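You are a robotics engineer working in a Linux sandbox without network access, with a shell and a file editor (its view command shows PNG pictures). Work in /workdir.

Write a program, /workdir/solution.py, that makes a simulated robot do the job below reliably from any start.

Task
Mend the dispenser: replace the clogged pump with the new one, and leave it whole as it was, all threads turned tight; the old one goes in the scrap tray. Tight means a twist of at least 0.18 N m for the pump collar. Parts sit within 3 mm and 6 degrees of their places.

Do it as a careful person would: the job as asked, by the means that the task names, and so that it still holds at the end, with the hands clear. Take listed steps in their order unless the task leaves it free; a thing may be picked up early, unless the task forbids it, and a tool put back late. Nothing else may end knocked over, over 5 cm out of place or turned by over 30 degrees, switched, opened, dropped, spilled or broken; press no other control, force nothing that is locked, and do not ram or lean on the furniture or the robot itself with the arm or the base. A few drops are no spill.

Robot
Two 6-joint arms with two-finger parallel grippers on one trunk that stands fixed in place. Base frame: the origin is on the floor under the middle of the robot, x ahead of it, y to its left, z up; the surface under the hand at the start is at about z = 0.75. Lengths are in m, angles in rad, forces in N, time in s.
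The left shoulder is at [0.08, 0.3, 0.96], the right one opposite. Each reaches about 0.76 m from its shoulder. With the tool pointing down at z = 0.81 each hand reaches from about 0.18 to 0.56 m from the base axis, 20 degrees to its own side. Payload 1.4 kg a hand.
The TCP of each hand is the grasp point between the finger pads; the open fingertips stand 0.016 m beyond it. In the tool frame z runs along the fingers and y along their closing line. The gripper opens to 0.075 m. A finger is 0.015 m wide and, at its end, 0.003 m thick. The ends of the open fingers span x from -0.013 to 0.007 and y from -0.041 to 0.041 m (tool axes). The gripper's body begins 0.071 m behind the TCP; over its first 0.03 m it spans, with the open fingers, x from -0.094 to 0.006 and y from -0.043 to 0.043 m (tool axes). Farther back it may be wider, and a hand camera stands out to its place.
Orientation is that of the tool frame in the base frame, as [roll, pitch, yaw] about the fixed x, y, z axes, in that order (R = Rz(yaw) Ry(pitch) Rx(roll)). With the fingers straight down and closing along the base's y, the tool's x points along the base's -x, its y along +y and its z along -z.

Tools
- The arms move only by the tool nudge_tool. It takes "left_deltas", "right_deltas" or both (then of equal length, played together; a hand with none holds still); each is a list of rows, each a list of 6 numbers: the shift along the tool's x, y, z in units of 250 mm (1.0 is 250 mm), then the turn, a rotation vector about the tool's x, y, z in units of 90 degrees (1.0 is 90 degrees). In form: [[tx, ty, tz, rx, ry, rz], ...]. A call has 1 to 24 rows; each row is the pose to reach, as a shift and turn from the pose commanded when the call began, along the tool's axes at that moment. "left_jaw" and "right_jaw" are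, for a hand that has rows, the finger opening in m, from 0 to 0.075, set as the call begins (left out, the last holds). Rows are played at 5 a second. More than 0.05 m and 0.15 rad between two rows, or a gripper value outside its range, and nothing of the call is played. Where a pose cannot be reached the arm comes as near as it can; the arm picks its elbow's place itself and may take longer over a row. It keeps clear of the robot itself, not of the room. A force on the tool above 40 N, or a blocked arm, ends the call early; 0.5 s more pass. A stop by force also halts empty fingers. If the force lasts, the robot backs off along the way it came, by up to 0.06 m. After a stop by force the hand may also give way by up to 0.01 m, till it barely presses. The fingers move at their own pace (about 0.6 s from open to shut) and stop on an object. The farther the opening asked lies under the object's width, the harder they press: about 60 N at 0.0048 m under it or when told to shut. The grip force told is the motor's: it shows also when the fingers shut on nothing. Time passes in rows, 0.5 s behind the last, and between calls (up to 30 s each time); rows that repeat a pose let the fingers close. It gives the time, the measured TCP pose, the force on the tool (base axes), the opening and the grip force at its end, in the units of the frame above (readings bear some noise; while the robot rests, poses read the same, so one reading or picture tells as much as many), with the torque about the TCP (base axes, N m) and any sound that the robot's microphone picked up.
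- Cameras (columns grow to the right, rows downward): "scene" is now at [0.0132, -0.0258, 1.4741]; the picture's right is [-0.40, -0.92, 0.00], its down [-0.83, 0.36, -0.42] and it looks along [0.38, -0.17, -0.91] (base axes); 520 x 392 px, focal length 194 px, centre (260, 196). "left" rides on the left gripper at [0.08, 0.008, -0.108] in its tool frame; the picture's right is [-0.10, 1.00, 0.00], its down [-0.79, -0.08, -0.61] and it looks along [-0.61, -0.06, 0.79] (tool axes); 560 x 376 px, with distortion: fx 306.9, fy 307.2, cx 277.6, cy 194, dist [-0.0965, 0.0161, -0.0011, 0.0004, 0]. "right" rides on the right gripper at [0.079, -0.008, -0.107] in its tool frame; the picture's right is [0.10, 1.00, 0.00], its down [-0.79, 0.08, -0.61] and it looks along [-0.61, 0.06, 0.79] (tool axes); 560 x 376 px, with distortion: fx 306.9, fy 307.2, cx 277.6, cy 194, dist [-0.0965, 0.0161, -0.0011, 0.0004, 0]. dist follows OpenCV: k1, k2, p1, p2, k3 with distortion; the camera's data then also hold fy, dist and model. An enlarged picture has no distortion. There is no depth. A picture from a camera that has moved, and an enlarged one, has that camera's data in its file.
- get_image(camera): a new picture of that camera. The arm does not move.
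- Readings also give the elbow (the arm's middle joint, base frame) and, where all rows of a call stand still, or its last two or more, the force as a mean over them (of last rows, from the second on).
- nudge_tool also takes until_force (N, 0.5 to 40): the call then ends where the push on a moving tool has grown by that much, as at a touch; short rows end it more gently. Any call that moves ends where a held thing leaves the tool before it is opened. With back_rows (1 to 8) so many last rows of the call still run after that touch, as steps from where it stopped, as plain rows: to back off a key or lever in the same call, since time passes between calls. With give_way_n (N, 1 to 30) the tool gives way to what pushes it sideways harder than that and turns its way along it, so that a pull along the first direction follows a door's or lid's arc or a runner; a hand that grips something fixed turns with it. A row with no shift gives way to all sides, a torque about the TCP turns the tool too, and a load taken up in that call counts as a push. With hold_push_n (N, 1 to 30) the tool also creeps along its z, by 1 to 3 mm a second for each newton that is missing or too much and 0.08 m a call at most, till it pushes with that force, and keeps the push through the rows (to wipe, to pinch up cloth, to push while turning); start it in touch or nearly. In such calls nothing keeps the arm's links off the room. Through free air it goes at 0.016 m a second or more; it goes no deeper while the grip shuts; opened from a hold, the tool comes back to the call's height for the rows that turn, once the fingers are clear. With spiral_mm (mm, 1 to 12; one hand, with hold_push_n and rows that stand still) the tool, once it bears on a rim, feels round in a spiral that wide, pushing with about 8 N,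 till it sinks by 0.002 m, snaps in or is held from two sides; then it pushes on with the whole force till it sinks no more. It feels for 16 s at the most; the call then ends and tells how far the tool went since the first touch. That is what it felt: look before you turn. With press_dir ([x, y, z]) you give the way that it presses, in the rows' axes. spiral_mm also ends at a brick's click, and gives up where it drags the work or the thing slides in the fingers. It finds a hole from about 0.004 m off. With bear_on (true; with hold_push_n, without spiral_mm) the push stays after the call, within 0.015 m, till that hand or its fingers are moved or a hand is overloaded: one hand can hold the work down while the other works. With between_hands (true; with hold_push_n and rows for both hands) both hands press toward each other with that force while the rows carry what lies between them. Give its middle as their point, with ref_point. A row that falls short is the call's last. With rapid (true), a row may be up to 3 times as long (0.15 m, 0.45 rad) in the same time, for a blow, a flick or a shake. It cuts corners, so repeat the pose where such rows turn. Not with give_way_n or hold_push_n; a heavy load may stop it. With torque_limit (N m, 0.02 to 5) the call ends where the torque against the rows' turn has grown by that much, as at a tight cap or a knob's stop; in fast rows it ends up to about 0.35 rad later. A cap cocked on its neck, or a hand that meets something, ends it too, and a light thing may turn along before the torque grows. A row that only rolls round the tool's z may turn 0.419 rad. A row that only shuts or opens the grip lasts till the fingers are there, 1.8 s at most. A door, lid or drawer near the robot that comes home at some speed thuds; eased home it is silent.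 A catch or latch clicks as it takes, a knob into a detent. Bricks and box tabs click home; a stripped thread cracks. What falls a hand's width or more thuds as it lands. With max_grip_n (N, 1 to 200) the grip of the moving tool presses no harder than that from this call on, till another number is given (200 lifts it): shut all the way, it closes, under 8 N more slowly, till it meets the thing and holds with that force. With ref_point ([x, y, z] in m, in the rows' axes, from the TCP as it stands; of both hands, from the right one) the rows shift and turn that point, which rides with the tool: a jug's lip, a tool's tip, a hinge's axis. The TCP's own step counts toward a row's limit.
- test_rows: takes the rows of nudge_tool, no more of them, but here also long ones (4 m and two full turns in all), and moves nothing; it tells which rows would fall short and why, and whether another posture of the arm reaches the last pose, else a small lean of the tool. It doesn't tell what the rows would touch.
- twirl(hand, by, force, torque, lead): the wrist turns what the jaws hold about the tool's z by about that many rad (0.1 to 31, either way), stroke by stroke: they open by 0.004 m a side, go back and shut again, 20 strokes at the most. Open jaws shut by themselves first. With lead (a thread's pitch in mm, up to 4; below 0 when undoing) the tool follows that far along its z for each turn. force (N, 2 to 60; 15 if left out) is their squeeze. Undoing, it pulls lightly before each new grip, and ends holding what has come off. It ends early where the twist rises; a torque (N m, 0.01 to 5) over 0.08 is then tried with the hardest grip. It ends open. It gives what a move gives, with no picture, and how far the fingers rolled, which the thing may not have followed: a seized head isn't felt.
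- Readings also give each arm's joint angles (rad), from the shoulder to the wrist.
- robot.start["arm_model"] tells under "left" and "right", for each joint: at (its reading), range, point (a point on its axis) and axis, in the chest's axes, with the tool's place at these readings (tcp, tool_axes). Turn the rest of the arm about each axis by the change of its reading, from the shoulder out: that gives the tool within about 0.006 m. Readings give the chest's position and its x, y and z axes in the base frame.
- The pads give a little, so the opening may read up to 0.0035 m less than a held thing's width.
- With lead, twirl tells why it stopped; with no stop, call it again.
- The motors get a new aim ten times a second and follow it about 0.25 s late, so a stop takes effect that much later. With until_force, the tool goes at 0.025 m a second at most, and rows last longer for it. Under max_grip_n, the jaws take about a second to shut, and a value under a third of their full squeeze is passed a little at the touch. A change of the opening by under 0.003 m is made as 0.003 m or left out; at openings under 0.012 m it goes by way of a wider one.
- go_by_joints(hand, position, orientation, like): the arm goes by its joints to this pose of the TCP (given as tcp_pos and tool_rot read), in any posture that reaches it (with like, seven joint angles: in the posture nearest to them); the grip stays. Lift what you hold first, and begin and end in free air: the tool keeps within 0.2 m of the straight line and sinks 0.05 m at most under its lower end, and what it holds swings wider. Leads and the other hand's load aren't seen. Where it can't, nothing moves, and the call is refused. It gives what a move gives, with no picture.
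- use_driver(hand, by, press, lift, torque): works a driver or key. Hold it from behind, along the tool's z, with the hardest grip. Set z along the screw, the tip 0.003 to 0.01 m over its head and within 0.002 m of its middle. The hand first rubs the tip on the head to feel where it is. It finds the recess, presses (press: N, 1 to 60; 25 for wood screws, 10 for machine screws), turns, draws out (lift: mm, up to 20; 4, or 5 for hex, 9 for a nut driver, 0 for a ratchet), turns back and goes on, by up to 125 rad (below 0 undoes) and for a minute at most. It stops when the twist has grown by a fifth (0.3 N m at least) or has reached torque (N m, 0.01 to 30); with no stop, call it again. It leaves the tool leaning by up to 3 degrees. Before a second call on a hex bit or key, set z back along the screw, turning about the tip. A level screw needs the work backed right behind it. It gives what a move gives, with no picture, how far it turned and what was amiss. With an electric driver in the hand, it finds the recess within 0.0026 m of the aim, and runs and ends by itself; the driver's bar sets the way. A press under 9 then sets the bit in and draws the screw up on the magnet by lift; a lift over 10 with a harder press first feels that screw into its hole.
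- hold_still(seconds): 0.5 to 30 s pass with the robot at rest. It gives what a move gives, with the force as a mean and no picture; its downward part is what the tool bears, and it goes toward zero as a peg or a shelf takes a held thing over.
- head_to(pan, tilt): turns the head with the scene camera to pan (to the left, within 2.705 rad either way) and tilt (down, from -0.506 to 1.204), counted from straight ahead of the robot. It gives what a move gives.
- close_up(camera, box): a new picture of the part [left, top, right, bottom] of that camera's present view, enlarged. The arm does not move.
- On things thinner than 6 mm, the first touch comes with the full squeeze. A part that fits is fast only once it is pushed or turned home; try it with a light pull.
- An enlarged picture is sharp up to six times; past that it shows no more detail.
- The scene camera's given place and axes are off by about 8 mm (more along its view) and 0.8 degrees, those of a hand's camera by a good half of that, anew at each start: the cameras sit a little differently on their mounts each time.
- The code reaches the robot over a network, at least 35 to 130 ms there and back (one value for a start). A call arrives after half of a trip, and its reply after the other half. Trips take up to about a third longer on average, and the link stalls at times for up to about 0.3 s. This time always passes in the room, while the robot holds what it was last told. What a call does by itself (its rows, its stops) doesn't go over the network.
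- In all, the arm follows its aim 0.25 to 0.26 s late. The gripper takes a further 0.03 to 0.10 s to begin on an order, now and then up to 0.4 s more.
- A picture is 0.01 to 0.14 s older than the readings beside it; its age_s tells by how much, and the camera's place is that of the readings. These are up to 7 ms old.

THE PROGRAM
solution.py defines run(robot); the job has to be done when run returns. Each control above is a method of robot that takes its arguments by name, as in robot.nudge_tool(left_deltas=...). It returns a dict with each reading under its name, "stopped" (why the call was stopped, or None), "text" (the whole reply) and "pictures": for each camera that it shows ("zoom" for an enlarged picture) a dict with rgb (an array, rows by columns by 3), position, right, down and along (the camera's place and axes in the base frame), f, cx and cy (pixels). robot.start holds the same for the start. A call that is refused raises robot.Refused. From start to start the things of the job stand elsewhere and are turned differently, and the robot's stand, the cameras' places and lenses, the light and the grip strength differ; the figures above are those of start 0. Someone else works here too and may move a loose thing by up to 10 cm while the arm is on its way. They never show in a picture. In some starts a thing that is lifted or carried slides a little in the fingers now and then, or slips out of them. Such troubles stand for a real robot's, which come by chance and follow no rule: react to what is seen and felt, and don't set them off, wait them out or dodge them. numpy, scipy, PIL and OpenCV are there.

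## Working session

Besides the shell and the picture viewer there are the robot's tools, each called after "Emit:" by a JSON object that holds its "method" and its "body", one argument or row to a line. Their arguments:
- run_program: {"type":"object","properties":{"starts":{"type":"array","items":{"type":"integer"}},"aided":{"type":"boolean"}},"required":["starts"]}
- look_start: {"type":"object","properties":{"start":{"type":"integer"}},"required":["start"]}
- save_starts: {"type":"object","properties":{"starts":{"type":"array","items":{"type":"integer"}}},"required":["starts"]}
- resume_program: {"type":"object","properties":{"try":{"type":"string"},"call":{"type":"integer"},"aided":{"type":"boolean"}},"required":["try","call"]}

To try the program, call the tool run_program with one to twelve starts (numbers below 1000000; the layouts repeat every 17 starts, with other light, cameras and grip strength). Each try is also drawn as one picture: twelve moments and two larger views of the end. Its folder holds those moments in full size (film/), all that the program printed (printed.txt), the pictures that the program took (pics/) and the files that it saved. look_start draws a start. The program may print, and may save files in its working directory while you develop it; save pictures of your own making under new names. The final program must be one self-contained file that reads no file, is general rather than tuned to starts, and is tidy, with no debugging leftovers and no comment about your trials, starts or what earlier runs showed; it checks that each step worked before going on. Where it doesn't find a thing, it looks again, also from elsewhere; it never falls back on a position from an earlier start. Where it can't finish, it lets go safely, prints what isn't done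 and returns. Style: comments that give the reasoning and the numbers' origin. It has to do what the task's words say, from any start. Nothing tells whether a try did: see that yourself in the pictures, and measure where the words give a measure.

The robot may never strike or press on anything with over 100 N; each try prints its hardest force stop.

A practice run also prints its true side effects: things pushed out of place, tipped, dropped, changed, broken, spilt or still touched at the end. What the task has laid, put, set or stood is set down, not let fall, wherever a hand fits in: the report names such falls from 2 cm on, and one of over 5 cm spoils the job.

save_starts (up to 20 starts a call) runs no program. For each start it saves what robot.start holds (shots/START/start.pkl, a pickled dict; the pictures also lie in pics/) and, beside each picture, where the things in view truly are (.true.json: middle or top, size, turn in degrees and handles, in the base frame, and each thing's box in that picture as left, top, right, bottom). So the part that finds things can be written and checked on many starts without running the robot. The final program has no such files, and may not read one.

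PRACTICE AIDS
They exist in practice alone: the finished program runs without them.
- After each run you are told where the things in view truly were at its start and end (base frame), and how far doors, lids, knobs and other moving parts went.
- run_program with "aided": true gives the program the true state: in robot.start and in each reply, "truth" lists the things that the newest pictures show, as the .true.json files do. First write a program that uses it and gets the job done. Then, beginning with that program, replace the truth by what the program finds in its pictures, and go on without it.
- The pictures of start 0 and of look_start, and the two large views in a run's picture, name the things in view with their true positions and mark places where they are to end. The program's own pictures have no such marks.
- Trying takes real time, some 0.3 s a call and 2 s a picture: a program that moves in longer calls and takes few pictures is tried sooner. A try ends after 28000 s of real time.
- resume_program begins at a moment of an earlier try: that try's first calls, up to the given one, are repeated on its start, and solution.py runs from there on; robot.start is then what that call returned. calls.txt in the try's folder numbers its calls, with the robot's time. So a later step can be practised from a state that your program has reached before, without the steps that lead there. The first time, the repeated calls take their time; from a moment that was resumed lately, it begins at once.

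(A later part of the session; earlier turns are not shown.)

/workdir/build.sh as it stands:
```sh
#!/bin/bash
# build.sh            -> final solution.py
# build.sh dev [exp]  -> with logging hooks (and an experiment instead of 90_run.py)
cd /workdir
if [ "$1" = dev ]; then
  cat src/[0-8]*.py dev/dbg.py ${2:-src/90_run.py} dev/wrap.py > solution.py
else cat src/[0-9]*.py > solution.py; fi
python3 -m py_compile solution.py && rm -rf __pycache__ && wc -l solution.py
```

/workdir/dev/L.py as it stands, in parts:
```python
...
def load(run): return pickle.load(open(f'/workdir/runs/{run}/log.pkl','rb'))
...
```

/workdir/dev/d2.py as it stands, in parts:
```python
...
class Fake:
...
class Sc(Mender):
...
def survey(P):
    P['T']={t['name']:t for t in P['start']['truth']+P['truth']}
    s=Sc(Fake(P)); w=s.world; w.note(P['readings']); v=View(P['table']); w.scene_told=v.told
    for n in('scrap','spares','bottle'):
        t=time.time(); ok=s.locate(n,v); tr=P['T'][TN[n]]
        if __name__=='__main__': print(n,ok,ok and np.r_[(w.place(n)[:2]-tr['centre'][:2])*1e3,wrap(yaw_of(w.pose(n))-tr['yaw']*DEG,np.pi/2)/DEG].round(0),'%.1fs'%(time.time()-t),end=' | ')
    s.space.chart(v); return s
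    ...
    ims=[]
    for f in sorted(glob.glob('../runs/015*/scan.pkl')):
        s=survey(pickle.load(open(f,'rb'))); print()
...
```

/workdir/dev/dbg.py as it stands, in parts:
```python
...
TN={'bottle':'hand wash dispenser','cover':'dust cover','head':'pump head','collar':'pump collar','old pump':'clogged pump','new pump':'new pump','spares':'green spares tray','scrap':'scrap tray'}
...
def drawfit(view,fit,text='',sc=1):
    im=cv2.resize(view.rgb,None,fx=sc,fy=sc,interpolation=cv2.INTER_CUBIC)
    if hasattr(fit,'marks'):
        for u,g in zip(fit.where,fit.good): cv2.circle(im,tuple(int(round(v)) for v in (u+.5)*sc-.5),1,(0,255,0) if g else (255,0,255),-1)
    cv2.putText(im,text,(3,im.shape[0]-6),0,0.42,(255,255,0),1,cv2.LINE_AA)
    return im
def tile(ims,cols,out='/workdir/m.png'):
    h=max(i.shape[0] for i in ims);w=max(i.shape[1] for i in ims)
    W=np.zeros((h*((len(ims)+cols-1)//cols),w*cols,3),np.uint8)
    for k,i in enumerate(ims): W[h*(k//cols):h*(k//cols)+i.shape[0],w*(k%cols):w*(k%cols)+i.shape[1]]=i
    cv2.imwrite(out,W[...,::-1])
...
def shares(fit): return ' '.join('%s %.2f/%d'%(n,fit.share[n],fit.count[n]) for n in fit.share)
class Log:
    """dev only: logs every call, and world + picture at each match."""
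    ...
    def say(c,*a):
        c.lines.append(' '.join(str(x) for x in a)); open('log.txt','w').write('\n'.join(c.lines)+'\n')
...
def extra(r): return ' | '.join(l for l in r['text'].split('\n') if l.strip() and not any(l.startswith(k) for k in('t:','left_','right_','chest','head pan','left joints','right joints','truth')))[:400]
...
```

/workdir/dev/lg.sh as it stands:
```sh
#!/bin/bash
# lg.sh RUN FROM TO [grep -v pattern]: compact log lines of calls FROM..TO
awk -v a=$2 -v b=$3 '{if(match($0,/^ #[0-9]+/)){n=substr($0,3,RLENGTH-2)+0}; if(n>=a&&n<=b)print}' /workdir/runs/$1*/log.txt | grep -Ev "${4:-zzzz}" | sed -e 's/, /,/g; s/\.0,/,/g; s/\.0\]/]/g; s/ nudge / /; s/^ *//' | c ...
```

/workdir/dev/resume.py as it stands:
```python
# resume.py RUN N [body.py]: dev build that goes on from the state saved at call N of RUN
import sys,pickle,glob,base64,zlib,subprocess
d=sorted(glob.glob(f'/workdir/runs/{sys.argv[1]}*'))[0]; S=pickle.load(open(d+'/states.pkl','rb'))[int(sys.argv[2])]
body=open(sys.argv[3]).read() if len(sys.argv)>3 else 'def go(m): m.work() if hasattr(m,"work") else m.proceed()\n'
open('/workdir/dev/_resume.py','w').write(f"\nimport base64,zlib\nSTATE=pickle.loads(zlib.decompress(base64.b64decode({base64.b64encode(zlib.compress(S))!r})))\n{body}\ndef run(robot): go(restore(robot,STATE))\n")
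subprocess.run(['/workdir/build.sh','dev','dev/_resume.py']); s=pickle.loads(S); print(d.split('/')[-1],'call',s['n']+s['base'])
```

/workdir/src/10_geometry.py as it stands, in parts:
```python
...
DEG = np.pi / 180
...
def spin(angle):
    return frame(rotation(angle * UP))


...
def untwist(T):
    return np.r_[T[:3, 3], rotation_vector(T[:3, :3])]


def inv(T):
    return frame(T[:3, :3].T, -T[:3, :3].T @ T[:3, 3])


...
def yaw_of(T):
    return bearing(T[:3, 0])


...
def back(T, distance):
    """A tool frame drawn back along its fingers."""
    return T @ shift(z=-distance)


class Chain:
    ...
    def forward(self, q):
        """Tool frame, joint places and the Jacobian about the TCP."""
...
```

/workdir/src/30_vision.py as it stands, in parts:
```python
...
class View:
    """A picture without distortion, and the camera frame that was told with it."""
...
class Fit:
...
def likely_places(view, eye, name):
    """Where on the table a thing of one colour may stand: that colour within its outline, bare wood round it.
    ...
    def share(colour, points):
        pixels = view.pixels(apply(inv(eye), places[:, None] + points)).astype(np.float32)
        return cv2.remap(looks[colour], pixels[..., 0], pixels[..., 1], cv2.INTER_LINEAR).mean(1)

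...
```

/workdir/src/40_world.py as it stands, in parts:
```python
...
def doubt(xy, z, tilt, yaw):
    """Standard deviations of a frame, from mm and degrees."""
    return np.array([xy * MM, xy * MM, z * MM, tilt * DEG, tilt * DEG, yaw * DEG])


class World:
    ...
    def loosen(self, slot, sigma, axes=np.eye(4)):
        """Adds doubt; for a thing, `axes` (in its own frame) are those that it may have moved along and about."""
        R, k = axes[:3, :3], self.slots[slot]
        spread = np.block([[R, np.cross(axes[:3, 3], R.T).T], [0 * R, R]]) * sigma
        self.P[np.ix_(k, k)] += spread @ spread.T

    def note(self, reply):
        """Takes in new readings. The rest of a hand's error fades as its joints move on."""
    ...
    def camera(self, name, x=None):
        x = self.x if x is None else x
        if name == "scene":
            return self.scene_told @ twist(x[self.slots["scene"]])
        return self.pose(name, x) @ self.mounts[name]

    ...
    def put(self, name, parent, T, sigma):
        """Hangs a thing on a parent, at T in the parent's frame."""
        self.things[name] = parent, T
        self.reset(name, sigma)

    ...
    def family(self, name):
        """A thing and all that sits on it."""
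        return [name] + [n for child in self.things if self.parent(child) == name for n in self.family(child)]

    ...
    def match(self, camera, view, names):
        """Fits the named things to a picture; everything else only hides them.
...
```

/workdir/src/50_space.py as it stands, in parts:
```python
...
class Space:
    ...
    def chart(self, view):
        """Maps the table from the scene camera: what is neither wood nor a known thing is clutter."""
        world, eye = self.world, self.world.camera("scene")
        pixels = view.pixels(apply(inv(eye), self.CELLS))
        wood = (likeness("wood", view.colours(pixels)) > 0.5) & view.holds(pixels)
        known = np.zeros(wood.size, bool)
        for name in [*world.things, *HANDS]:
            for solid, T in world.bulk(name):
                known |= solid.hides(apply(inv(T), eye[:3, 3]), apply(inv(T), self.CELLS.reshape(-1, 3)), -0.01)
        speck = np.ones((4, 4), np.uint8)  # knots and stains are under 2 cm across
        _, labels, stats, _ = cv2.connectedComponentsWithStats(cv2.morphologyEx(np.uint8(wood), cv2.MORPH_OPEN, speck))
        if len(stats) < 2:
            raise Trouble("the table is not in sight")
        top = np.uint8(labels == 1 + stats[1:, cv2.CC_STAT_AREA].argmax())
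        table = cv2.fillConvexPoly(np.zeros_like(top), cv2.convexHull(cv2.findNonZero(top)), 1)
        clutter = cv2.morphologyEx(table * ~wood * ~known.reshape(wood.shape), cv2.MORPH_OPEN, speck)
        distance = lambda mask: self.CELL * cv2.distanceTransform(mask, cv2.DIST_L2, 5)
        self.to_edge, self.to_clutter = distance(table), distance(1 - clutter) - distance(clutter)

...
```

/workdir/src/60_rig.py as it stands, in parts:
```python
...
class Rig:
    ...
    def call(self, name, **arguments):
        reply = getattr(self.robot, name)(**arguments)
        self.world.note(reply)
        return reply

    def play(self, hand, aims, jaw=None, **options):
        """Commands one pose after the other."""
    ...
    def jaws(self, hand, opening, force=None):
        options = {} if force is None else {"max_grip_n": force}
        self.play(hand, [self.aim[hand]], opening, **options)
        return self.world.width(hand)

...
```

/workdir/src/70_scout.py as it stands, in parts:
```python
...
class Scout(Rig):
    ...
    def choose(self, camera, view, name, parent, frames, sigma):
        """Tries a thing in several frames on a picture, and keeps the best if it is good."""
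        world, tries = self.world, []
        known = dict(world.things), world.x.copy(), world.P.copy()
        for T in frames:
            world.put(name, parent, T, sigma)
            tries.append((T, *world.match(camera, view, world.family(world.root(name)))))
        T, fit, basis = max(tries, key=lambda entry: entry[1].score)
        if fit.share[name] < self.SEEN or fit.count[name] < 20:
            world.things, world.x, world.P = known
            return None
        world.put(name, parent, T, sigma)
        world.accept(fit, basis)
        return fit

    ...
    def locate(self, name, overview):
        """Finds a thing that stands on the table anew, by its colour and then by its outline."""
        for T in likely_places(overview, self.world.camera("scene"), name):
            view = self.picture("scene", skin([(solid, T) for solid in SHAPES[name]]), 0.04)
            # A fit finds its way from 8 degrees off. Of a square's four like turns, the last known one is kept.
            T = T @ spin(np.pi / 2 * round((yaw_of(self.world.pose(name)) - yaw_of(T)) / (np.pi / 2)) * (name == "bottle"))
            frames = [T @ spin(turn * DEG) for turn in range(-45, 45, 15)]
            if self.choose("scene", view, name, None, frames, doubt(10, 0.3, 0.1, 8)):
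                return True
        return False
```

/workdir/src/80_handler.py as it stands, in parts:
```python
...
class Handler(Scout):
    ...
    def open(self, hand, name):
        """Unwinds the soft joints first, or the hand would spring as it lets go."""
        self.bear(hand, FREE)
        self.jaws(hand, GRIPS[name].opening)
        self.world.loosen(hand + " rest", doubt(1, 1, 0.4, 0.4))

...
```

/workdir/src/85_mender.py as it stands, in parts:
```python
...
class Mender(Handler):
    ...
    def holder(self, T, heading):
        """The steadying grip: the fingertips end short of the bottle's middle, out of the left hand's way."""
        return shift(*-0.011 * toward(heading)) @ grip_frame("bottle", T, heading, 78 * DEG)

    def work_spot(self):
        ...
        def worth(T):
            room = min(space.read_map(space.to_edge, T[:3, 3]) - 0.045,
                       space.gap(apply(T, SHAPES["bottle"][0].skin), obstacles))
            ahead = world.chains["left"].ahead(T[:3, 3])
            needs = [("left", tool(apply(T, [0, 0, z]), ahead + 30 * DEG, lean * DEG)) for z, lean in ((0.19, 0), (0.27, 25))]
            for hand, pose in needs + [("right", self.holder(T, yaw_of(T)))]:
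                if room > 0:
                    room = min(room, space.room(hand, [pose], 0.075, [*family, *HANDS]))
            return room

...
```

```bash
cd /workdir/dev; cat > d6.py <<'E'
from d2 import *
ims=[]
for f in sorted(glob.glob('../runs/015*/scan.pkl')):
    P=pickle.load(open(f,'rb')); P['T']={t['name']:t for t in P['start']['truth']+P['truth']}
    s=Sc(Fake(P)); w=s.world; w.note(P['readings']); v=View(P['table']); w.scene_told=v.told
    for n in('scrap','spares'): 
        s.locate(n,v); print(n,(w.x[w.slots['scene']]*[1e3,1e3,1e3,57,57,57]).round(1),end=' ')
    T=next(likely_places(v,w.camera('scene'),'bottle')); vb=View(P['bottle']); res=[]
    for d in range(-45,45,15):
        w.put('bottle',None,T@spin(d*DEG),doubt(10,.3,.1,8)); fit,b=w.match('scene',vb,w.family('bottle')); res.append(fit)
    fit=max(res,key=lambda f:f.score); print([ (round(f.score),round(float(f.share['bottle']),2)) for f in res])
    ims.append(cv2.resize(drawfit(vb,fit,shares(fit)),None,fx=.8,fy=.8))
tile(ims,3)
E
python3 d6.py
```

```text
scrap [ -0.3  -0.7 -14.8   0.2  -0.1   0. ] spares [  1.6  -0.8 -16.7   0.1  -0.2   0. ] [(98, 0.44), (95, 0.37), (83, 0.16), (81, 0.14), (82, 0.15), (90, 0.34)]
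scrap [ -0.4   0.5 -10.6   0.3   0.3   0. ] spares [ 1.   6.9 -8.  -0.2  0.7 -1.2] [(93, 0.32), (91, 0.28), (84, 0.22), (116, 0.68), (117, 0.71), (95, 0.39)]
scrap [ 0.3 -0.  -5.7  0.3  0.2 -0.1] spares [-2.9  5.9 -9.1  0.2 -0.1 -0.9] [(111, 0.17), (119, 0.18), (161, 0.76), (151, 0.64), (128, 0.34), (116, 0.2)]
scrap [ 1.1 -1.6  3.9  0.2  0.1 -0.1] spares [ 4.9  2.1  0.4 -0.5  0.2 -1. ] [(102, 0.22), (99, 0.14), (114, 0.32), (109, 0.34), (141, 0.67), (141, 0.67)]
scrap [ -1.3  -2.3 -10.8   0.1   0.2  -0.2] spares [ 0.6  6.  -9.4 -0.2  0.8 -1.4] [(113, 0.59), (115, 0.63), (100, 0.33), (90, 0.23), (91, 0.19), (104, 0.4)]
scrap [ -1.4  -0.7 -23.6   0.4   0.1   0. ] spares [ -2.7  -0.6 -24.6   0.4  -0.   -0. ] [(87, 0.22), (85, 0.25), (85, 0.25), (115, 0.68), (114, 0.68), (92, 0.28)]
```

View /workdir/m.png

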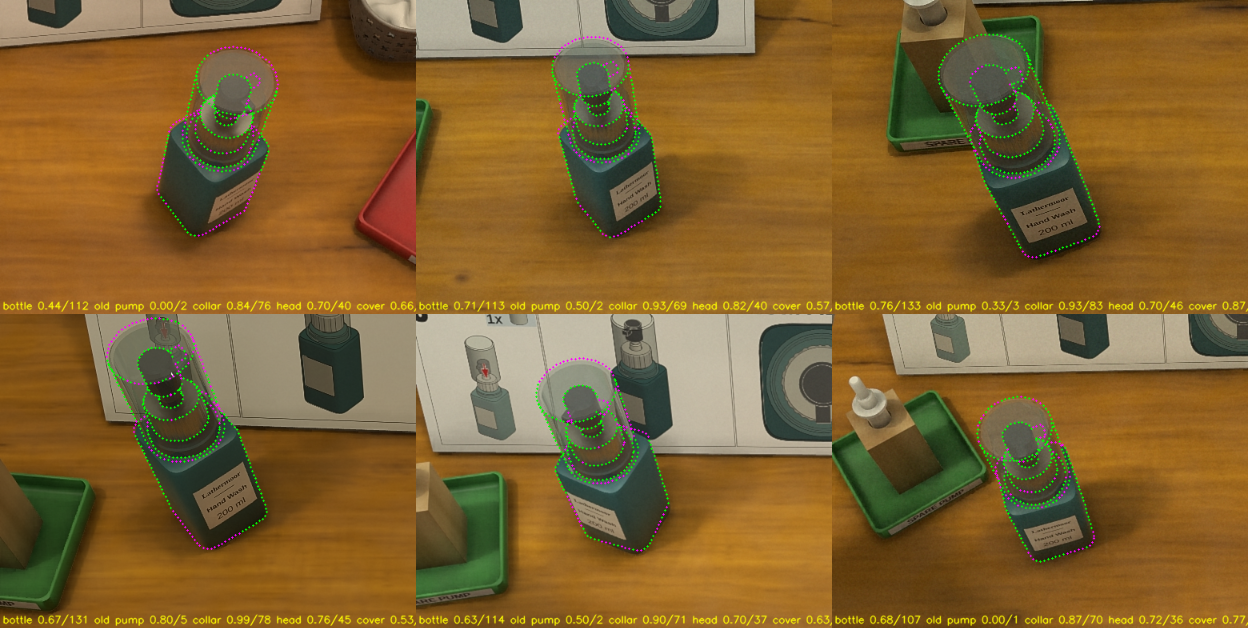

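```bash
cd /workdir; python3 - <<'E'
p='src/70_scout.py'; s=open(p).read()
s=s.replace("if fit.share[name] < self.SEEN or fit.count[name] < 20:","if fit.found < self.SEEN or fit.count[name] < 20:")
s=s.replace('''            if self.choose("scene", view, name, None, frames, doubt(10, 0.3, 0.1, 8)):
''','''            if self.choose("scene", view, name, None, frames, doubt(10, 0.3, 0.1, 8)):
                self.world.loosen(name, doubt(8, 0, 0, 3))  # one view from afar is less sure than it seems
''')
open(p,'w').write(s)
E
cd dev; python3 d2.py
```

```text
scrap True [ 4. -2.  1.] 1.3s | spares True [-3. -2.  1.] 1.2s | bottle True [-1.  1.  7.] 2.1s | 
  spot [330. 100.] 35.0 2.4s
   left [-50.4  58.   -0. ] 25.0 0.7s
scrap True [ 4. 10.  0.] 1.1s | spares True [-20.   5.   1.] 1.2s | bottle True [-16.   9.  -2.] 2.0s | 
  spot [380. 175.] 35.0 1.7s
   right [38.5 78.  -0. ] 25.0 0.0s
scrap True [ 2. -6.  0.] 1.3s | spares True [-17.  17.   0.] 1.2s | bottle True [-15.  15.   1.] 2.3s | 
  spot [350. 115.] 35.0 0.6s
   right [24.12 78.    0.  ] 25.0 0.1s
scrap True [13.  7.  0.] 1.3s | spares True [-11.   3.   1.] 1.4s | bottle True [-7.  6. -3.] 2.2s | 
  spot [350. 115.] 35.0 0.6s
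   right [38.95 78.    0.  ] 25.0 0.1s
scrap True [-5.  6.  0.] 1.3s | spares True [-24.   3.   1.] 1.3s | bottle True [-20.   1.   8.] 2.2s | 
  spot [350. 115.] 35.0 0.6s
   right [74.04 78.   -0.  ] 20.0 0.2s
scrap True [-2.  5.  1.] 1.1s | spares True [-18.   8.   1.] 1.2s | bottle True [-16.   8.   3.] 2.2s | 
  spot [350. 115.] 35.0 0.6s
   right [109.16  78.     0.  ] 25.0 0.2s
```

View /workdir/m.png

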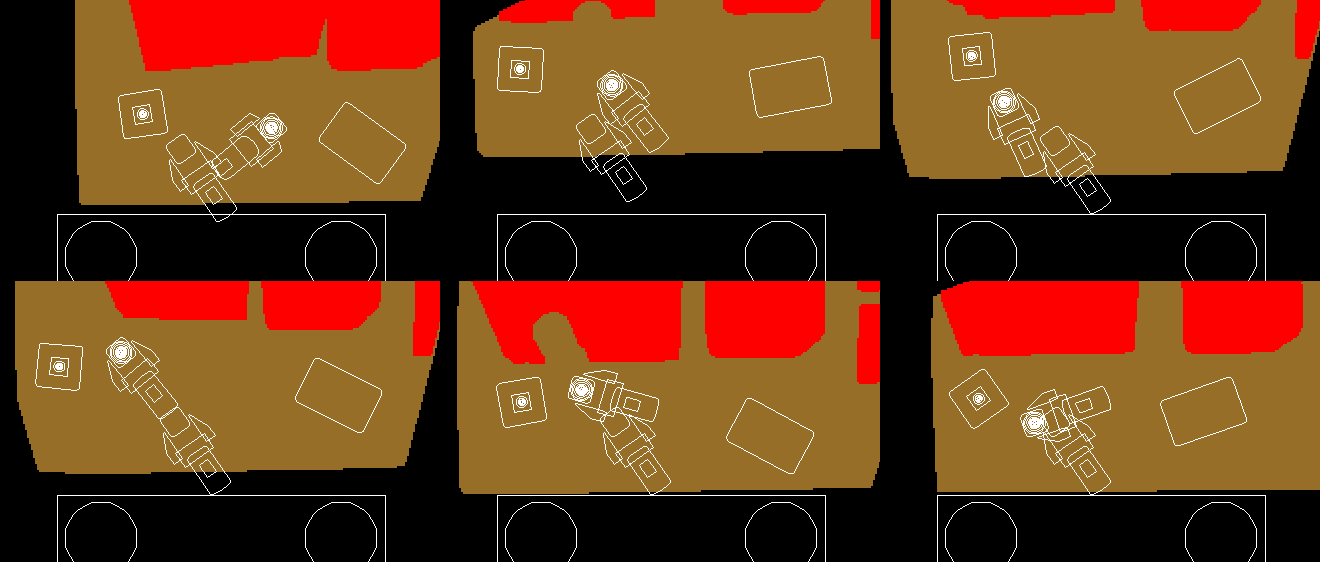

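```bash
cd /workdir; python3 - <<'E'
p='src/50_space.py'; s=open(p).read()
s=s.replace('''        clutter = cv2.morphologyEx(table * ~wood * ~known.reshape(wood.shape), cv2.MORPH_OPEN, speck)
''','''        known = known.reshape(wood.shape)
        clutter = cv2.morphologyEx(table * ~wood * ~known, cv2.MORPH_OPEN, speck)
        clutter |= known * cv2.morphologyEx(clutter, cv2.MORPH_CLOSE, np.ones((1, 31), np.uint8))  # it goes on behind them
''')
open(p,'w').write(s)
p='src/85_mender.py'; s=open(p).read()
s=s.replace('''            for hand, pose in needs + [("right", self.holder(T, yaw_of(T)))]:''','''            for hand, pose in needs + [("right", back(self.holder(T, yaw_of(T)), way)) for way in (0, 0.035)]:''')
open(p,'w').write(s)
E
./build.sh dev
```

```text
1730 solution.py
```

Emit:
{"method": "run_program", "body": {
  "starts": [6],
  "aided": true
}}

```text
start 6: the program ran to its end; ended at 669 s after 524 calls; force stops 0; side effects: disp bottle is still touched; disp collar is still touched; picture: runs/017_start6/film.png
truly, at the start (base frame, m): hand wash dispenser middle [0.408, 0.053, 0.81], turned -99.0 degrees; new pump middle [0.451, 0.292, 0.826], turned -67.0 degrees; pump head middle [0.404, 0.054, 0.904], turned -99.0 degrees; pump collar middle [0.408, 0.053, 0.867], turned -99.0 degrees; dust cover middle [0.408, 0.053, 0.884], turned -99.0 degrees; disp scrap top [0.37, -0.369, 0.754], turned -59.0 degrees; green spares tray middle [0.451, 0.292, 0.793], turned -67.0 degrees; scrap tray middle [0.37, -0.369, 0.759], turned -59.0 degrees; crumpled wet wipe middle [0.644, -0.276, 0.762], its own corners [[0.578, -0.237, 0.778], [0.61, -0.313, 0.753], [0.68, -0.33, 0.77], [0.669, -0.233, 0.753]], 54% lying open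; fresh wet wipe middle [0.69, -0.391, 0.76], its own corners [[0.614, -0.372, 0.76], [0.615, -0.41, 0.76], [0.765, -0.41, 0.76], [0.764, -0.372, 0.76]], 65% lying open; pack of wet wipes middle [0.69, -0.392, 0.759]; leaflet middle [0.678, 0.12, 0.883], turned -93.0 degrees; plastic basket middle [0.723, -0.343, 0.788], turned -90.0 degrees; folded wet wipe middle [0.758, -0.27, 0.755], its own corners [[0.725, -0.232, 0.753], [0.724, -0.232, 0.753], [0.725, -0.233, 0.754], [0.726, -0.232, 0.754]], 27% lying open
truly, at the end (base frame, m): hand wash dispenser middle [0.361, 0.151, 0.811], turned -146.0 degrees; new pump middle [0.361, 0.151, 0.839], turned -94.0 degrees; pump head middle [0.31, 0.257, 0.761], turned -99.0 degrees; pump collar middle [0.361, 0.151, 0.867], turned -86.0 degrees; dust cover middle [0.316, 0.347, 0.789], turned -152.0 degrees; clogged pump middle [0.375, -0.35, 0.764], turned 37.0 degrees; disp scrap top [0.369, -0.369, 0.754], turned -59.0 degrees; green spares tray middle [0.45, 0.292, 0.793], turned -67.0 degrees; leaflet middle [0.678, 0.12, 0.883], turned -93.0 degrees
"solution.py", line 1613, in screw_on
    self.play("left", [frame(p=r[:3, 3]) @ frame(rotation(r[:3, 2] * step * i / 2)) @ frame(p=-r[:3, 3]) @ self.aim["left"] for i in (1, 2)])
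    ~~~~~~~~~^^^^^^^^^^^^^^^^^^^^^^^^^^^^^^^^^^^^^^^^^^^^^^^^^^^^^^^^^^^^^^^^^^^^^^^^^^^^^^^^^^^^^^^^^^^^^^^^^^^^^^^^^^^^^^^^^^^^^^^^^^^^^^^^
  File "solution.py", line 958, in play
    raise Trouble(f"the {hand} hand was stopped: {reply['stopped'] or 'out of reach'}")
<run_path>.Trouble: the left hand was stopped: stopped in row 2 (left hand): the held thing left the tool; the commanded pose is now the measured one
```

```bash
cd /workdir; grep -E '^>>|    =|LOWER|SEATED|STROKE' runs/017*/log.txt | cut -c1-170 | head -60
```

```text
>> survey  @2 t3
    = bottle est [403.7, 33.5, 750.0] yaw -3 tilt 0.0 TRUE(#9) [0.408, 0.053, 0.81] z [0.75, 0.871] yaw -99.0 tilt 0
    = spares est [446.8, 270.4, 750.0] yaw 22 tilt 0.0 TRUE(#9) [0.451, 0.292, 0.793] z [0.75, 0.836] yaw -67.0 tilt 0
    = scrap est [360.1, -402.9, 750.0] yaw 120 tilt 0.0 TRUE(#9) [0.37, -0.369, 0.759] z [0.75, 0.768] yaw -59.0 tilt 0
>> take_off cover @9 t9
>> steady  @9 t9
>> carry_bottle  @9 t9
>> set_down right @26 t38
    = bottle est [361.8, 146.4, 750.0] yaw -56 tilt 0.0 TRUE(#38) [0.364, 0.152, 0.81] z [0.75, 0.871] yaw -147.0 tilt 0
    = bottle est [361.3, 145.6, 750.0] yaw -57 tilt 0.0 TRUE(#52) [0.364, 0.152, 0.811] z [0.75, 0.871] yaw -147.0 tilt 0
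    = cover est [370.5, 147.9, 925.0] yaw -57 tilt 0.0 TRUE(#66) [0.365, 0.152, 0.963] z [0.924, 1.002] yaw -147.0 tilt 0
>> park cover @66 t87
>> set_down left @66 t87
    = cover est [326.5, 341.8, 750.0] yaw -62 tilt 0.0 TRUE(#79) [0.316, 0.347, 0.789] z [0.75, 0.828] yaw -152.0 tilt 0
>> take_off head @79 t104
    = head est [372.7, 144.1, 912.1] yaw -148 tilt 0.9 TRUE(#95) [0.361, 0.155, 0.923] z [0.912, 0.934] yaw -146.0 tilt 1
>> park head @95 t125
>> set_down left @95 t125
    = head est [325.7, 249.2, 750.0] yaw -100 tilt 0.0 TRUE(#109) [0.31, 0.257, 0.761] z [0.75, 0.772] yaw -99.0 tilt 0
>> take_off collar @109 t144
>> unscrew  @109 t144
    = collar est [371.2, 143.2, 916.2] yaw -57 tilt 0.3 TRUE(#207) [0.36, 0.152, 0.925] z [0.914, 0.936] yaw -15.0 tilt 1
>> park collar @207 t301
>> set_down left @207 t301
    = collar est [263.8, 278.5, 750.0] yaw -171 tilt 0.0 TRUE(#221) [0.251, 0.285, 0.76] z [0.75, 0.771] yaw -128.0 tilt 0
>> scrap_old_pump  @221 t320
>> release  @222 t324
>> put_on new pump @259 t371
>> steady  @259 t371
    = bottle est [370.3, 142.8, 750.0] yaw -57 tilt 0.0 TRUE(#272) [0.362, 0.151, 0.811] z [0.75, 0.871] yaw -147.0 tilt 0
>> fetch new pump @272 t390
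>> line_up new pump @287 t407
LOWER new pump 0.0010868640450051315
    = new pump est [369.4, 141.9, 772.0] yaw -5 tilt 0.2 TRUE(#328) [0.362, 0.15, 0.839] z [0.771, 0.907] yaw -95.0 tilt 0
    = bottle est [368.9, 142.5, 750.0] yaw -57 tilt 0.0 TRUE(#328) [0.362, 0.151, 0.81] z [0.75, 0.871] yaw -147.0 tilt 0
SEATED [  0.51  -0.08   0.8    2.15  -5.75 912.61]
    = new pump est [369.3, 141.9, 771.8] yaw -5 tilt 0.3 TRUE(#333) [0.362, 0.15, 0.839] z [0.771, 0.907] yaw -95.0 tilt 0
    = bottle est [369.1, 142.3, 750.0] yaw -57 tilt 0.0 TRUE(#333) [0.362, 0.151, 0.81] z [0.75, 0.871] yaw -147.0 tilt 0
    = new pump est [369.3, 141.9, 771.8] yaw -5 tilt 0.3 TRUE(#333) [0.362, 0.15, 0.839] z [0.771, 0.907] yaw -95.0 tilt 0
>> put_on collar @333 t445
>> fetch collar @333 t445
>> line_up collar @349 t462
LOWER collar 0.01694597848799806
    = collar est [369.1, 141.2, 874.0] yaw -103 tilt 0.9 TRUE(#379) [0.361, 0.151, 0.884] z [0.873, 0.895] yaw -60.0 tilt 1
    = bottle est [369.8, 142.4, 750.0] yaw -57 tilt 0.0 TRUE(#379) [0.362, 0.151, 0.81] z [0.75, 0.871] yaw -146.0 tilt 0
    = collar est [369.1, 141.2, 874.0] yaw -103 tilt 0.9 TRUE(#379) [0.361, 0.151, 0.884] z [0.873, 0.895] yaw -60.0 tilt 1
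>> screw_on  @379 t489
STROKE -57.17277926284117 87.82722073715883
    = collar est [369.1, 141.2, 873.3] yaw -103 tilt 0.9 TRUE(#387) [0.362, 0.151, 0.876] z [0.865, 0.886] yaw -139.0 tilt 0
    = collar est [370.1, 140.6, 871.0] yaw -102 tilt 0.9 TRUE(#406) [0.362, 0.151, 0.875] z [0.864, 0.885] yaw 78.0 tilt 0
    = collar est [370.8, 139.7, 868.6] yaw -103 tilt 0.8 TRUE(#425) [0.362, 0.151, 0.874] z [0.863, 0.884] yaw -68.0 tilt 0
    = collar est [370.9, 139.5, 866.3] yaw -103 tilt 0.9 TRUE(#443) [0.362, 0.151, 0.872] z [0.862, 0.883] yaw 146.0 tilt 0
    = collar est [371.0, 139.7, 864.4] yaw -103 tilt 0.9 TRUE(#460) [0.362, 0.15, 0.871] z [0.861, 0.882] yaw 1.0 tilt 0
    = collar est [371.0, 139.7, 862.8] yaw -103 tilt 0.9 TRUE(#477) [0.362, 0.15, 0.87] z [0.859, 0.88] yaw -143.0 tilt 0
    = collar est [371.1, 140.9, 861.2] yaw -103 tilt 1.0 TRUE(#494) [0.362, 0.15, 0.869] z [0.858, 0.879] yaw 74.0 tilt 0
    = collar est [371.2, 140.5, 860.0] yaw -104 tilt 1.0 TRUE(#512) [0.362, 0.15, 0.868] z [0.857, 0.878] yaw -70.0 tilt 0
```

View /workdir/runs/017_start6/film.png

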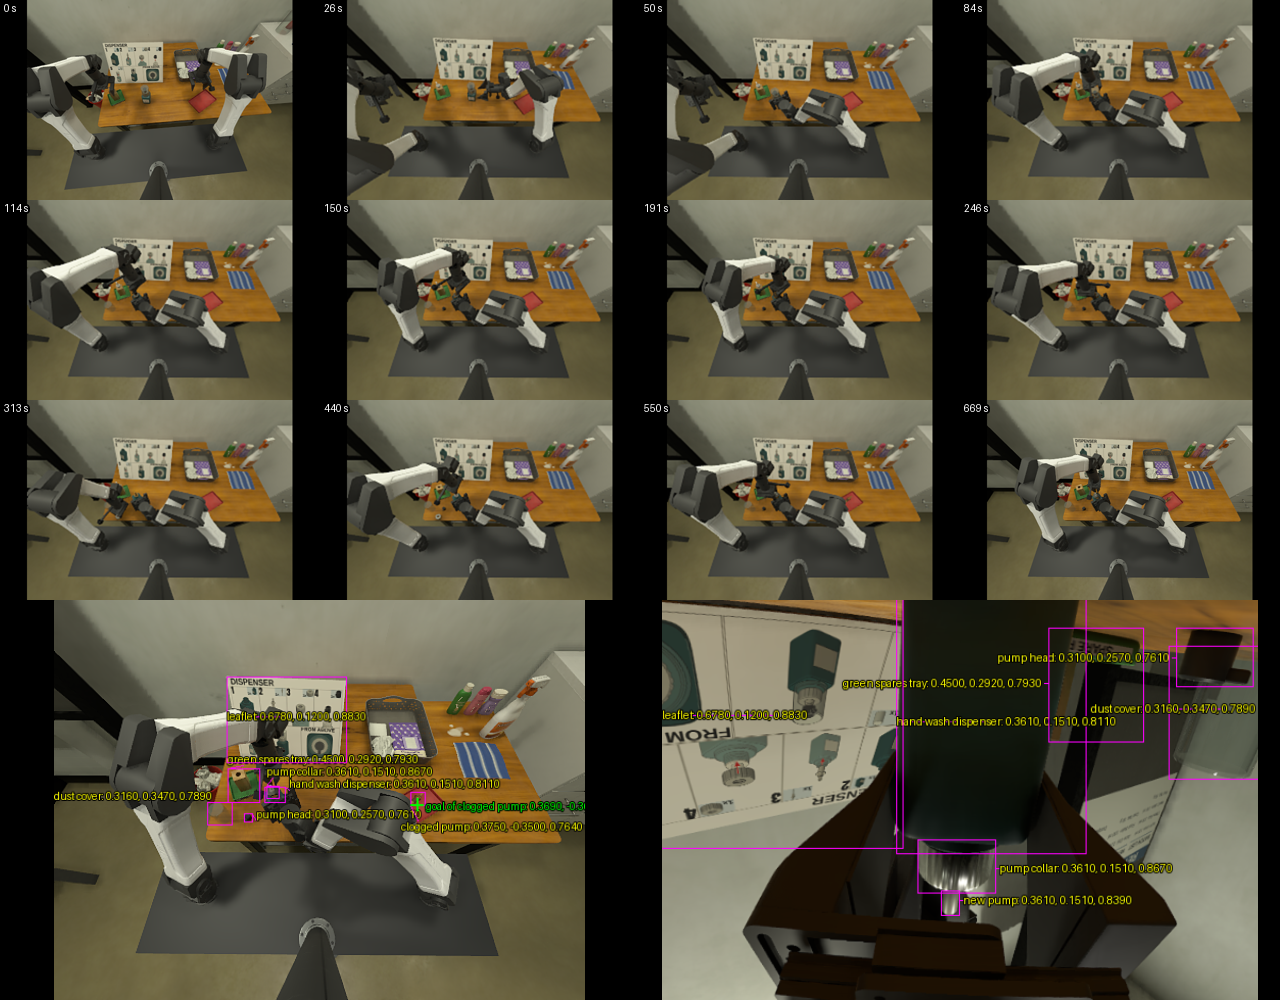

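```bash
cd /workdir; dev/lg.sh 017 368 392; echo; dev/lg.sh 017 495 530
```

```text
#368 t481 l 1x[-0.5,-0.1,-1,0,-0.1,0.3]  p [370.9,143.5,900.3] F [-0.4,0.3,0.4] Mz -0.02 w 36.9 g 30 
#369 t481 l 1x[-0.3,-0.2,-1.1,0,-0.1,0.3]  p [370,143.1,900.5] F [-2.5,0.8,-0.4] Mz -0.02 w 36.9 g 29 
#370 t482 l 1x[-1.3,-0.2,-0.9,0.1,-0.2,-0.1]  p [372.7,143.4,902.2] F [-1.8,-0.5,-0.9] Mz 0.0 w 36.9 g 28 
#371 look right x1.0 z2 0 collar 0.93/15 bottle 0.88/122 new pump 1.00/15
#372 look left x1.4 z2 0 collar 0.91/120 bottle 0.59/125 new pump 0.78/23
#372 look left x1.4 z2 0 collar 0.92/121 bottle 0.61/124 new pump 0.77/22
#372 look left x1.4 z2 0 collar 0.95/115 bottle 0.61/124 new pump 0.77/22
#373 t484 l 1x[0.9,0.8,0.7,-0.4,0.1,-0.2]  p [371.8,143.4,902.1] F [1.7,-0.9,0.5] Mz -0.02 w 36.9 g 29 
#374 t485 l 2x[0.4,0,4,-0,-0.1,-0.2]  p [370.8,143.9,898.5] F [0.6,-0.4,0.6] Mz -0.02 w 36.9 g 29 
#375 t486 l 2x[-0.4,-0.9,4,0.3,0.1,0.1]  p [371.9,143.3,896.5] F [-0.6,-0.1,0.4] Mz 0.03 w 36.9 g 29 
#376 t487 l 2x[0.4,0.1,4,0.1,0.2,0.1]  p [372.1,143.2,894.9] F [1.1,0,2.9] Mz 0.03 w 36.9 g 29 
#377 t488 l 2x[0.6,0.3,4.1,0.2,0,0.2]  p [371.3,142.5,894.2] F [2.4,0.6,7.6] Mz 0.0 w 36.9 g 29 
#378 t489 l 2x[-0.5,0.7,4,-0.5,-0.6,0]  p [371,142.2,894.3] F [2.2,-0.4,7.2] Mz 0.0 w 36.9 g 29 
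LOWER collar 0.01694597848799806
#379 look right x1.0 z2 0 collar 0.65/23 bottle 0.92/122 new pump 1.00/1
= collar est [369.1,141.2,874] yaw -103 tilt 0.9 TRUE(#379) [0.361,0.151,0.884] z [0.873,0.895] yaw -60.0 tilt 1
= bottle est [369.8,142.4,750] yaw -57 tilt 0.0 TRUE(#379) [0.362,0.151,0.81] z [0.75,0.871] yaw -146.0 tilt 0
= collar est [369.1,141.2,874] yaw -103 tilt 0.9 TRUE(#379) [0.361,0.151,0.884] z [0.873,0.895] yaw -60.0 tilt 1
>> screw_on  @379 t489
STROKE -57.17277926284117 87.82722073715883
#380 t490 l 1x[0.3,-1,-6.5,0.6,0.1,-0.1]  p [371.2,143,892.9] F [-1.2,0.4,-1.3] Mz 0.0 w 36.9 g 30 
#381 t492 l 2x[-0.2,-0.1,-0,-0,-0.2,15]  p [370.2,142.8,888.2] F [0.1,0.2,-0.1] Mz 0.02 w 36.9 g 29 
h 8 lag 0.38
#382 t492 l 2x[-0.1,-0.2,-0,-0.1,-0.1,15]  p [370.9,142.3,887.1] F [0.2,-0.2,2] Mz 0.02 w 36.9 g 29 
h -7 lag 0.81
#383 t494 l 2x[-0.2,0,-0,-0.1,-0.1,15]  p [370.9,141.2,887.2] F [2.7,-1.9,0.8] Mz 0.08 w 36.9 g 29 
h -22 lag 0.28
#384 t494 l 2x[-0.4,0.2,-0,-0.1,-0.1,15]  p [370.5,140.9,887.1] F [1.2,-0.9,0.1] Mz 0.04 w 36.9 g 29 
h -37 lag 0.80
#385 t496 l 2x[-0.5,0.2,-0,-0.1,-0.1,15]  p [370.6,140.5,886.9] F [-0.2,-1.2,-0.1] Mz 0.04 w 36.9 g 29 
h -52 lag 0.85
#386 t496 l 2x[-0.2,0.1,0,-0,-0,5.1]  p [371.2,141.5,886.4] F [-3.8,0.9,-0.6] Mz 0.07 w 36.9 g 29 
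h -57 lag 0.71
#387 look right x2.4 z2 0 bottle 0.36/124 collar 0.35/55 new pump 0.50/2
#387 look right x2.4 z2 0 bottle 0.35/125 collar 0.39/56 new pump 1.00/1
#387 look right x2.4 z2 0 bottle 0.40/125 collar 0.44/57 new pump 0.75/4
= collar est [369.1,141.2,873.3] yaw -103 tilt 0.9 TRUE(#387) [0.362,0.151,0.876] z [0.865,0.886] yaw -139.0 tilt 0
#388 t498 l 1x[-0.8,-0.8,-0.6,0.6,-0.2,-0.7]  p [371,141.1,886.6] F [2.4,-0.3,0.7] Mz 0.02 w 36.9 g 30 
#389 t499 l 1x[0,0,0,0,0,0] {'left_jaw': 0.048} p [370.8,141.2,886.5] F [0.8,-0.9,0.3] Mz 0.0 w 47.9 g 0 
#390 t504 l 21x[3,-5.1,-2.3,-0.3,-0,-144.2]  p [368.4,141.4,891.9] F [0.1,-0.2,-0.3] Mz -0.03 w 47.9 g 0 
#391 look left x1.4 z2 5 bottle 0.51/118 collar 0.55/152 new pump 0.68/19
#391 look left x1.4 z2 4 bottle 0.46/119 collar 0.88/147 new pump 0.35/20
#391 look left x1.4 z2 3 bottle 0.49/119 collar 0.84/148 new pump 0.50/20
#392 t506 l 1x[0.6,-3.1,5,0.1,-0.2,-0.2]  p [369.9,141.3,896.5] F [0.2,-0.2,1.2] Mz -0.01 w 47.9 g 0 

#495 t630 l 2x[1.5,-0.6,-8.5,0.7,-0.3,-0.7]  p [369.4,142,879.2] F [1.7,0.4,0.2] Mz 0.05 w 37.2 g 17 
#496 t631 l 1x[0,0,0,0,0,0] {'left_jaw': 0.048} p [369.5,141.9,879] F [-0.4,-0.3,0.9] Mz 0.0 w 48.3 g 0 
#497 t636 l 21x[-0,-2.5,2.4,0.4,2.7,-144.2]  p [370,142.3,880.1] F [0,0.9,0.4] Mz -0.03 w 48.3 g 0 
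#498 look left x1.4 z2 1 bottle 0.62/117 collar 0.88/141 new pump 0.45/47
#498 look left x1.4 z2 0 bottle 0.64/117 collar 0.88/141 new pump 0.47/47
#499 t637 l 1x[1.3,-2.2,-0.1,0.1,0.2,-0.2]  p [371.7,141,881.8] F [-0.5,0.1,-0.2] Mz -0.01 w 48.3 g 0 
#500 t639 l 1x[0,0,0,0,0,0] {'max_grip_n': 15,'left_jaw': 0.0} p [372.1,140.8,882.2] F [0,1.1,-0.8] Mz 0.0 w 36.5 g 17 
#501 t640 l 2x[-3.6,4.6,6.6,-1.1,-1.3,-0]  p [371.8,141.2,881.9] F [-0.6,0.9,3.1] Mz -0.03 w 36.5 g 17 
#502 t641 l 2x[-0.7,-0.7,-0,0.2,-0.3,15]  p [371.7,141.1,881.7] F [3.6,-0.5,0.6] Mz 0.1 w 36.5 g 17 
h 73 lag 0.43
#503 t642 l 2x[-0.8,-0.7,-0,0.2,-0.4,15]  p [372.2,141.4,881.5] F [1,0,3.2] Mz 0.06 w 36.5 g 17 
h 58 lag 0.47
#504 t643 l 2x[-0.8,-0.5,-0,0.2,-0.4,15]  p [371.5,141,881] F [-1.8,1.1,2.5] Mz 0.07 w 36.5 g 17 
h 43 lag 0.61
#505 t644 l 2x[-0.8,-0.6,-0,0.2,-0.4,15]  p [371.1,141,880.2] F [-3.5,1.6,0.3] Mz 0.04 w 36.5 g 17 
h 28 lag 0.59
#506 t645 l 2x[-0.8,-0.6,-0,0.2,-0.4,15]  p [371.3,140.6,880] F [1.1,0.8,2.9] Mz 0.09 w 36.5 g 17 
h 13 lag 0.41
#507 t646 l 2x[-0.9,-0.5,-0,0.1,-0.5,15]  p [371,140.6,879.7] F [3.3,0.8,4.8] Mz 0.06 w 36.5 g 17 
h -2 lag 0.57
#508 t647 l 2x[-0.9,-0.4,-0,-0,-0.5,15]  p [370.9,140.6,879.3] F [-3.5,0.6,4.8] Mz 0.06 w 36.5 g 16 
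h -17 lag 0.67
#509 t648 l 2x[-0.8,-0.3,-0,-0.1,-0.5,15]  p [370.4,140.7,879.4] F [-1,2.3,3.8] Mz 0.09 w 36.5 g 17 
h -32 lag 0.60
#510 t649 l 2x[-0.8,-0.3,-0,-0.2,-0.5,15]  p [370.5,140.7,879.4] F [2.6,-0.6,6.4] Mz 0.02 w 36.5 g 17 
h -47 lag 0.59
#511 t650 l 2x[-0.5,-0.2,-0,-0.1,-0.3,10]  p [370.2,140.7,879.3] F [3.6,-0.2,5.1] Mz 0.11 w 36.9 g 18 
h -57 lag 0.79
#512 look right x2.4 z2 0 bottle 0.40/97 collar 0.75/51 new pump 0.00/0
#512 look right x2.4 z2 0 bottle 0.33/96 collar 0.54/46 new pump 0.00/0
#512 look right x2.4 z2 0 bottle 0.34/99 collar 0.43/46 new pump 0.00/0
= collar est [371.2,140.5,860] yaw -104 tilt 1.0 TRUE(#512) [0.362,0.15,0.868] z [0.857,0.878] yaw -70.0 tilt 0
#513 t652 l 2x[0.8,-2.6,-9.3,1.6,-0.6,-0.8]  p [370.4,141.6,879] F [-2.2,1.2,-1.2] Mz 0.0 w 36.9 g 18 
#514 t653 l 1x[0,0,0,0,0,0] {'left_jaw': 0.048} p [370.4,141.1,879.2] F [-0.4,0.1,-0.8] Mz -0.02 w 47.9 g 0 
#515 t658 l 21x[0.4,-2.6,3.9,-0.7,2.6,-144]  p [371.3,141.4,878.8] F [1.4,-0.5,0] Mz -0.03 w 47.9 g 0 
#516 look left x1.4 z2 0 bottle 0.61/118 collar 0.90/139 new pump 0.56/48
#516 look left x1.4 z2 0 bottle 0.58/117 collar 0.90/139 new pump 0.60/48
#516 look left x1.4 z2 0 bottle 0.57/117 collar 0.89/139 new pump 0.60/48
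#517 t660 l 1x[0,0,0,0,0,0] {'max_grip_n': 15,'left_jaw': 0.0} p [371.8,141.6,881.5] F [0.2,0.1,0.6] Mz 0.01 w 37.2 g 9 
#518 t662 l 1x[-3.4,3,6.1,-0.8,-1.2,0.1]  p [372.4,142.4,881.1] F [-0.7,-0.2,2.6] Mz -0.01 w 36.9 g 16 
#519 t662 l 2x[-1,-0.6,0,0.2,-0.3,15]  p [371.9,142.1,880.4] F [-2.8,0.5,0.4] Mz 0.18 w 36.9 g 17 
h 73 lag 1.76
#520 t664 l 2x[-0.9,-0.7,-0,0.2,-0.3,15]  p [372.4,142.1,879.7] F [0.2,-0.3,2] Mz 0.23 w 37.2 g 16 
h 58 lag 2.26
#521 t665 l 2x[-1,-0.6,-0,0.1,-0.3,15]  p [374,143.5,879.3] F [1.6,-1.7,3] Mz 0.23 w 36.9 g 11 
h 43 lag 2.25
#522 t666 l 2x[-1.2,0.1,0,0.1,-0.4,15]  p [377.4,144.8,879.1] F [-1.8,3.6,2.6] Mz 0.12 w 36.5 g 10 
h 28 lag 1.56
#523 t668 l 2x[-1.4,1.2,0,-0.3,-0.5,15]  p [385.3,145.3,878.3] F [2.7,-1.1,2.7] Mz 0.03 w 30.4 g 8 
h 13 lag 1.18
#524 t669 l 2x[-2,3.3,-0,-0.8,-0.5,15]  p [395,140.4,877.4] F [0,0.2,0] Mz 0.05 w 12.2 g 0 stopped in row 2 (left hand): the held thing left the tool; the commanded pose is now the measured one
Traceback (most recent call last):
File "solution.py",line 1727,in run
try: _run(robot)
~~~~^^^^^^^
File "solution.py",line 1724,in run
mender.proceed()
~~~~~~~~~~~~~~^^
File "solution.py",line 1323,in proceed
self.screw_on()
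~~~~~~~~~~~~~^^
File "solution.py",line 1709,in g
r=f(self,*a,**k)
File "solution.py",line 1613,in screw_on
self.play("left",[frame(p=r[:3,3]) @ frame(rotation(r[:3,2] * step * i / 2)) @ frame(p=-r[:3,3]) @ self.aim["left"] for i in (1,2)])
~~~~~~~~~^^^^^^^^^^^^^^^^^^^^^^^^^^^^^^^^^^^^^^^^^^^^^^^^^^^^^^^^^^^^^^^^^^^^^^^^^^^^^^^^^^^^^^^^^^^^^^^^^^^^^^^^^^^^^^^^^^^^^^^^^^^^^^^^
File "solution.py",line 958,in play
raise Trouble(f"the {hand} hand was stopped: {reply['stopped'] or 'out of reach'}")
<run_path>.Trouble: the left hand was stopped: stopped in row 2 (left hand): the held thing left the tool; the commanded pose is now the measured one
```

```bash
cd /workdir; cat > dev/x1.py <<'E'
def go(m):
    w=m.world; m.call('hold_still',seconds=.5); m.aim=dict(w.read)
    m.jaws('left',0,60); m.call('hold_still',seconds=1)
    r0=w.read['left']
    for k in range(45):
        m.play('left',[m.aim['left']@spin((1 if k<12 else 2)*DEG)]); r=w.readings
        J=w.chains['left'].forward(w.q['left'])[2]; j6=(J.T@np.r_[r['left_contact_force'],r['left_moment']])[5]
        m.call('close_up',camera='right',box=[220,200,330,274]); t=Log.truth[TN['collar']]; b=Log.truth[TN['bottle']]
        Log.say('X %d turned %.1f lag %.2f Mz %.2f j6 %.2f F %s w %.1f g %.0f collar %s %s bottle %s'%(k,untwist(inv(r0)@w.read['left'])[5]/DEG,untwist(inv(w.read['left'])@m.aim['left'])[5]/DEG,r['left_moment'][2],j6,r['left_contact_force'],r['left_width']*1e3,r['left_grip_force'],t['yaw'],t['foot_top_z'][0],b['yaw']),extra(r))
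E
python3 dev/resume.py 017 379 dev/x1.py; grep -n -E '^ *51[3-8]' runs/017*/calls.txt | cut -c1-150
```

```text
1737 solution.py
017_start6 call 379
513:513 651.8 s nudge_tool
514:514 653.0 s nudge_tool
515:515 657.8 s nudge_tool
516:516 657.9 s close_up
517:517 660.3 s nudge_tool
518:518 661.5 s nudge_tool
```

Emit:
{"method": "resume_program", "body": {
  "try": "017_start6",
  "call": 516,
  "aided": true
}}

```text
start 6: the program ran to its end; ended at 703 s after 93 calls; force stops 0; side effects: disp bottle is still touched; disp collar is still touched; picture: runs/018_start6/film.png
truly, at the start (base frame, m): hand wash dispenser middle [0.408, 0.053, 0.81], turned -99.0 degrees; new pump middle [0.451, 0.292, 0.826], turned -67.0 degrees; pump head middle [0.404, 0.054, 0.904], turned -99.0 degrees; pump collar middle [0.408, 0.053, 0.867], turned -99.0 degrees; dust cover middle [0.408, 0.053, 0.884], turned -99.0 degrees; disp scrap top [0.37, -0.369, 0.754], turned -59.0 degrees; green spares tray middle [0.451, 0.292, 0.793], turned -67.0 degrees; scrap tray middle [0.37, -0.369, 0.759], turned -59.0 degrees; crumpled wet wipe middle [0.644, -0.276, 0.762], its own corners [[0.578, -0.237, 0.778], [0.61, -0.313, 0.753], [0.68, -0.33, 0.77], [0.669, -0.233, 0.753]], 54% lying open; fresh wet wipe middle [0.69, -0.391, 0.76], its own corners [[0.614, -0.372, 0.76], [0.615, -0.41, 0.76], [0.765, -0.41, 0.76], [0.764, -0.372, 0.76]], 65% lying open; pack of wet wipes middle [0.69, -0.392, 0.759]; leaflet middle [0.678, 0.12, 0.883], turned -93.0 degrees; plastic basket middle [0.723, -0.343, 0.788], turned -90.0 degrees; folded wet wipe middle [0.758, -0.27, 0.755], its own corners [[0.725, -0.232, 0.753], [0.724, -0.232, 0.753], [0.725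, -0.233, 0.754], [0.726, -0.232, 0.754]], 27% lying open
truly, at the end (base frame, m): hand wash dispenser middle [0.365, 0.144, 0.811], turned -150.0 degrees; new pump middle [0.364, 0.144, 0.839], turned -101.0 degrees; pump head middle [0.31, 0.257, 0.761], turned -99.0 degrees; pump collar middle [0.364, 0.144, 0.868], turned -103.0 degrees; dust cover middle [0.316, 0.347, 0.789], turned -152.0 degrees; clogged pump middle [0.375, -0.35, 0.764], turned 37.0 degrees; disp scrap top [0.369, -0.369, 0.754], turned -59.0 degrees; green spares tray middle [0.45, 0.292, 0.793], turned -67.0 degrees; leaflet middle [0.678, 0.12, 0.883], turned -93.0 degrees
```

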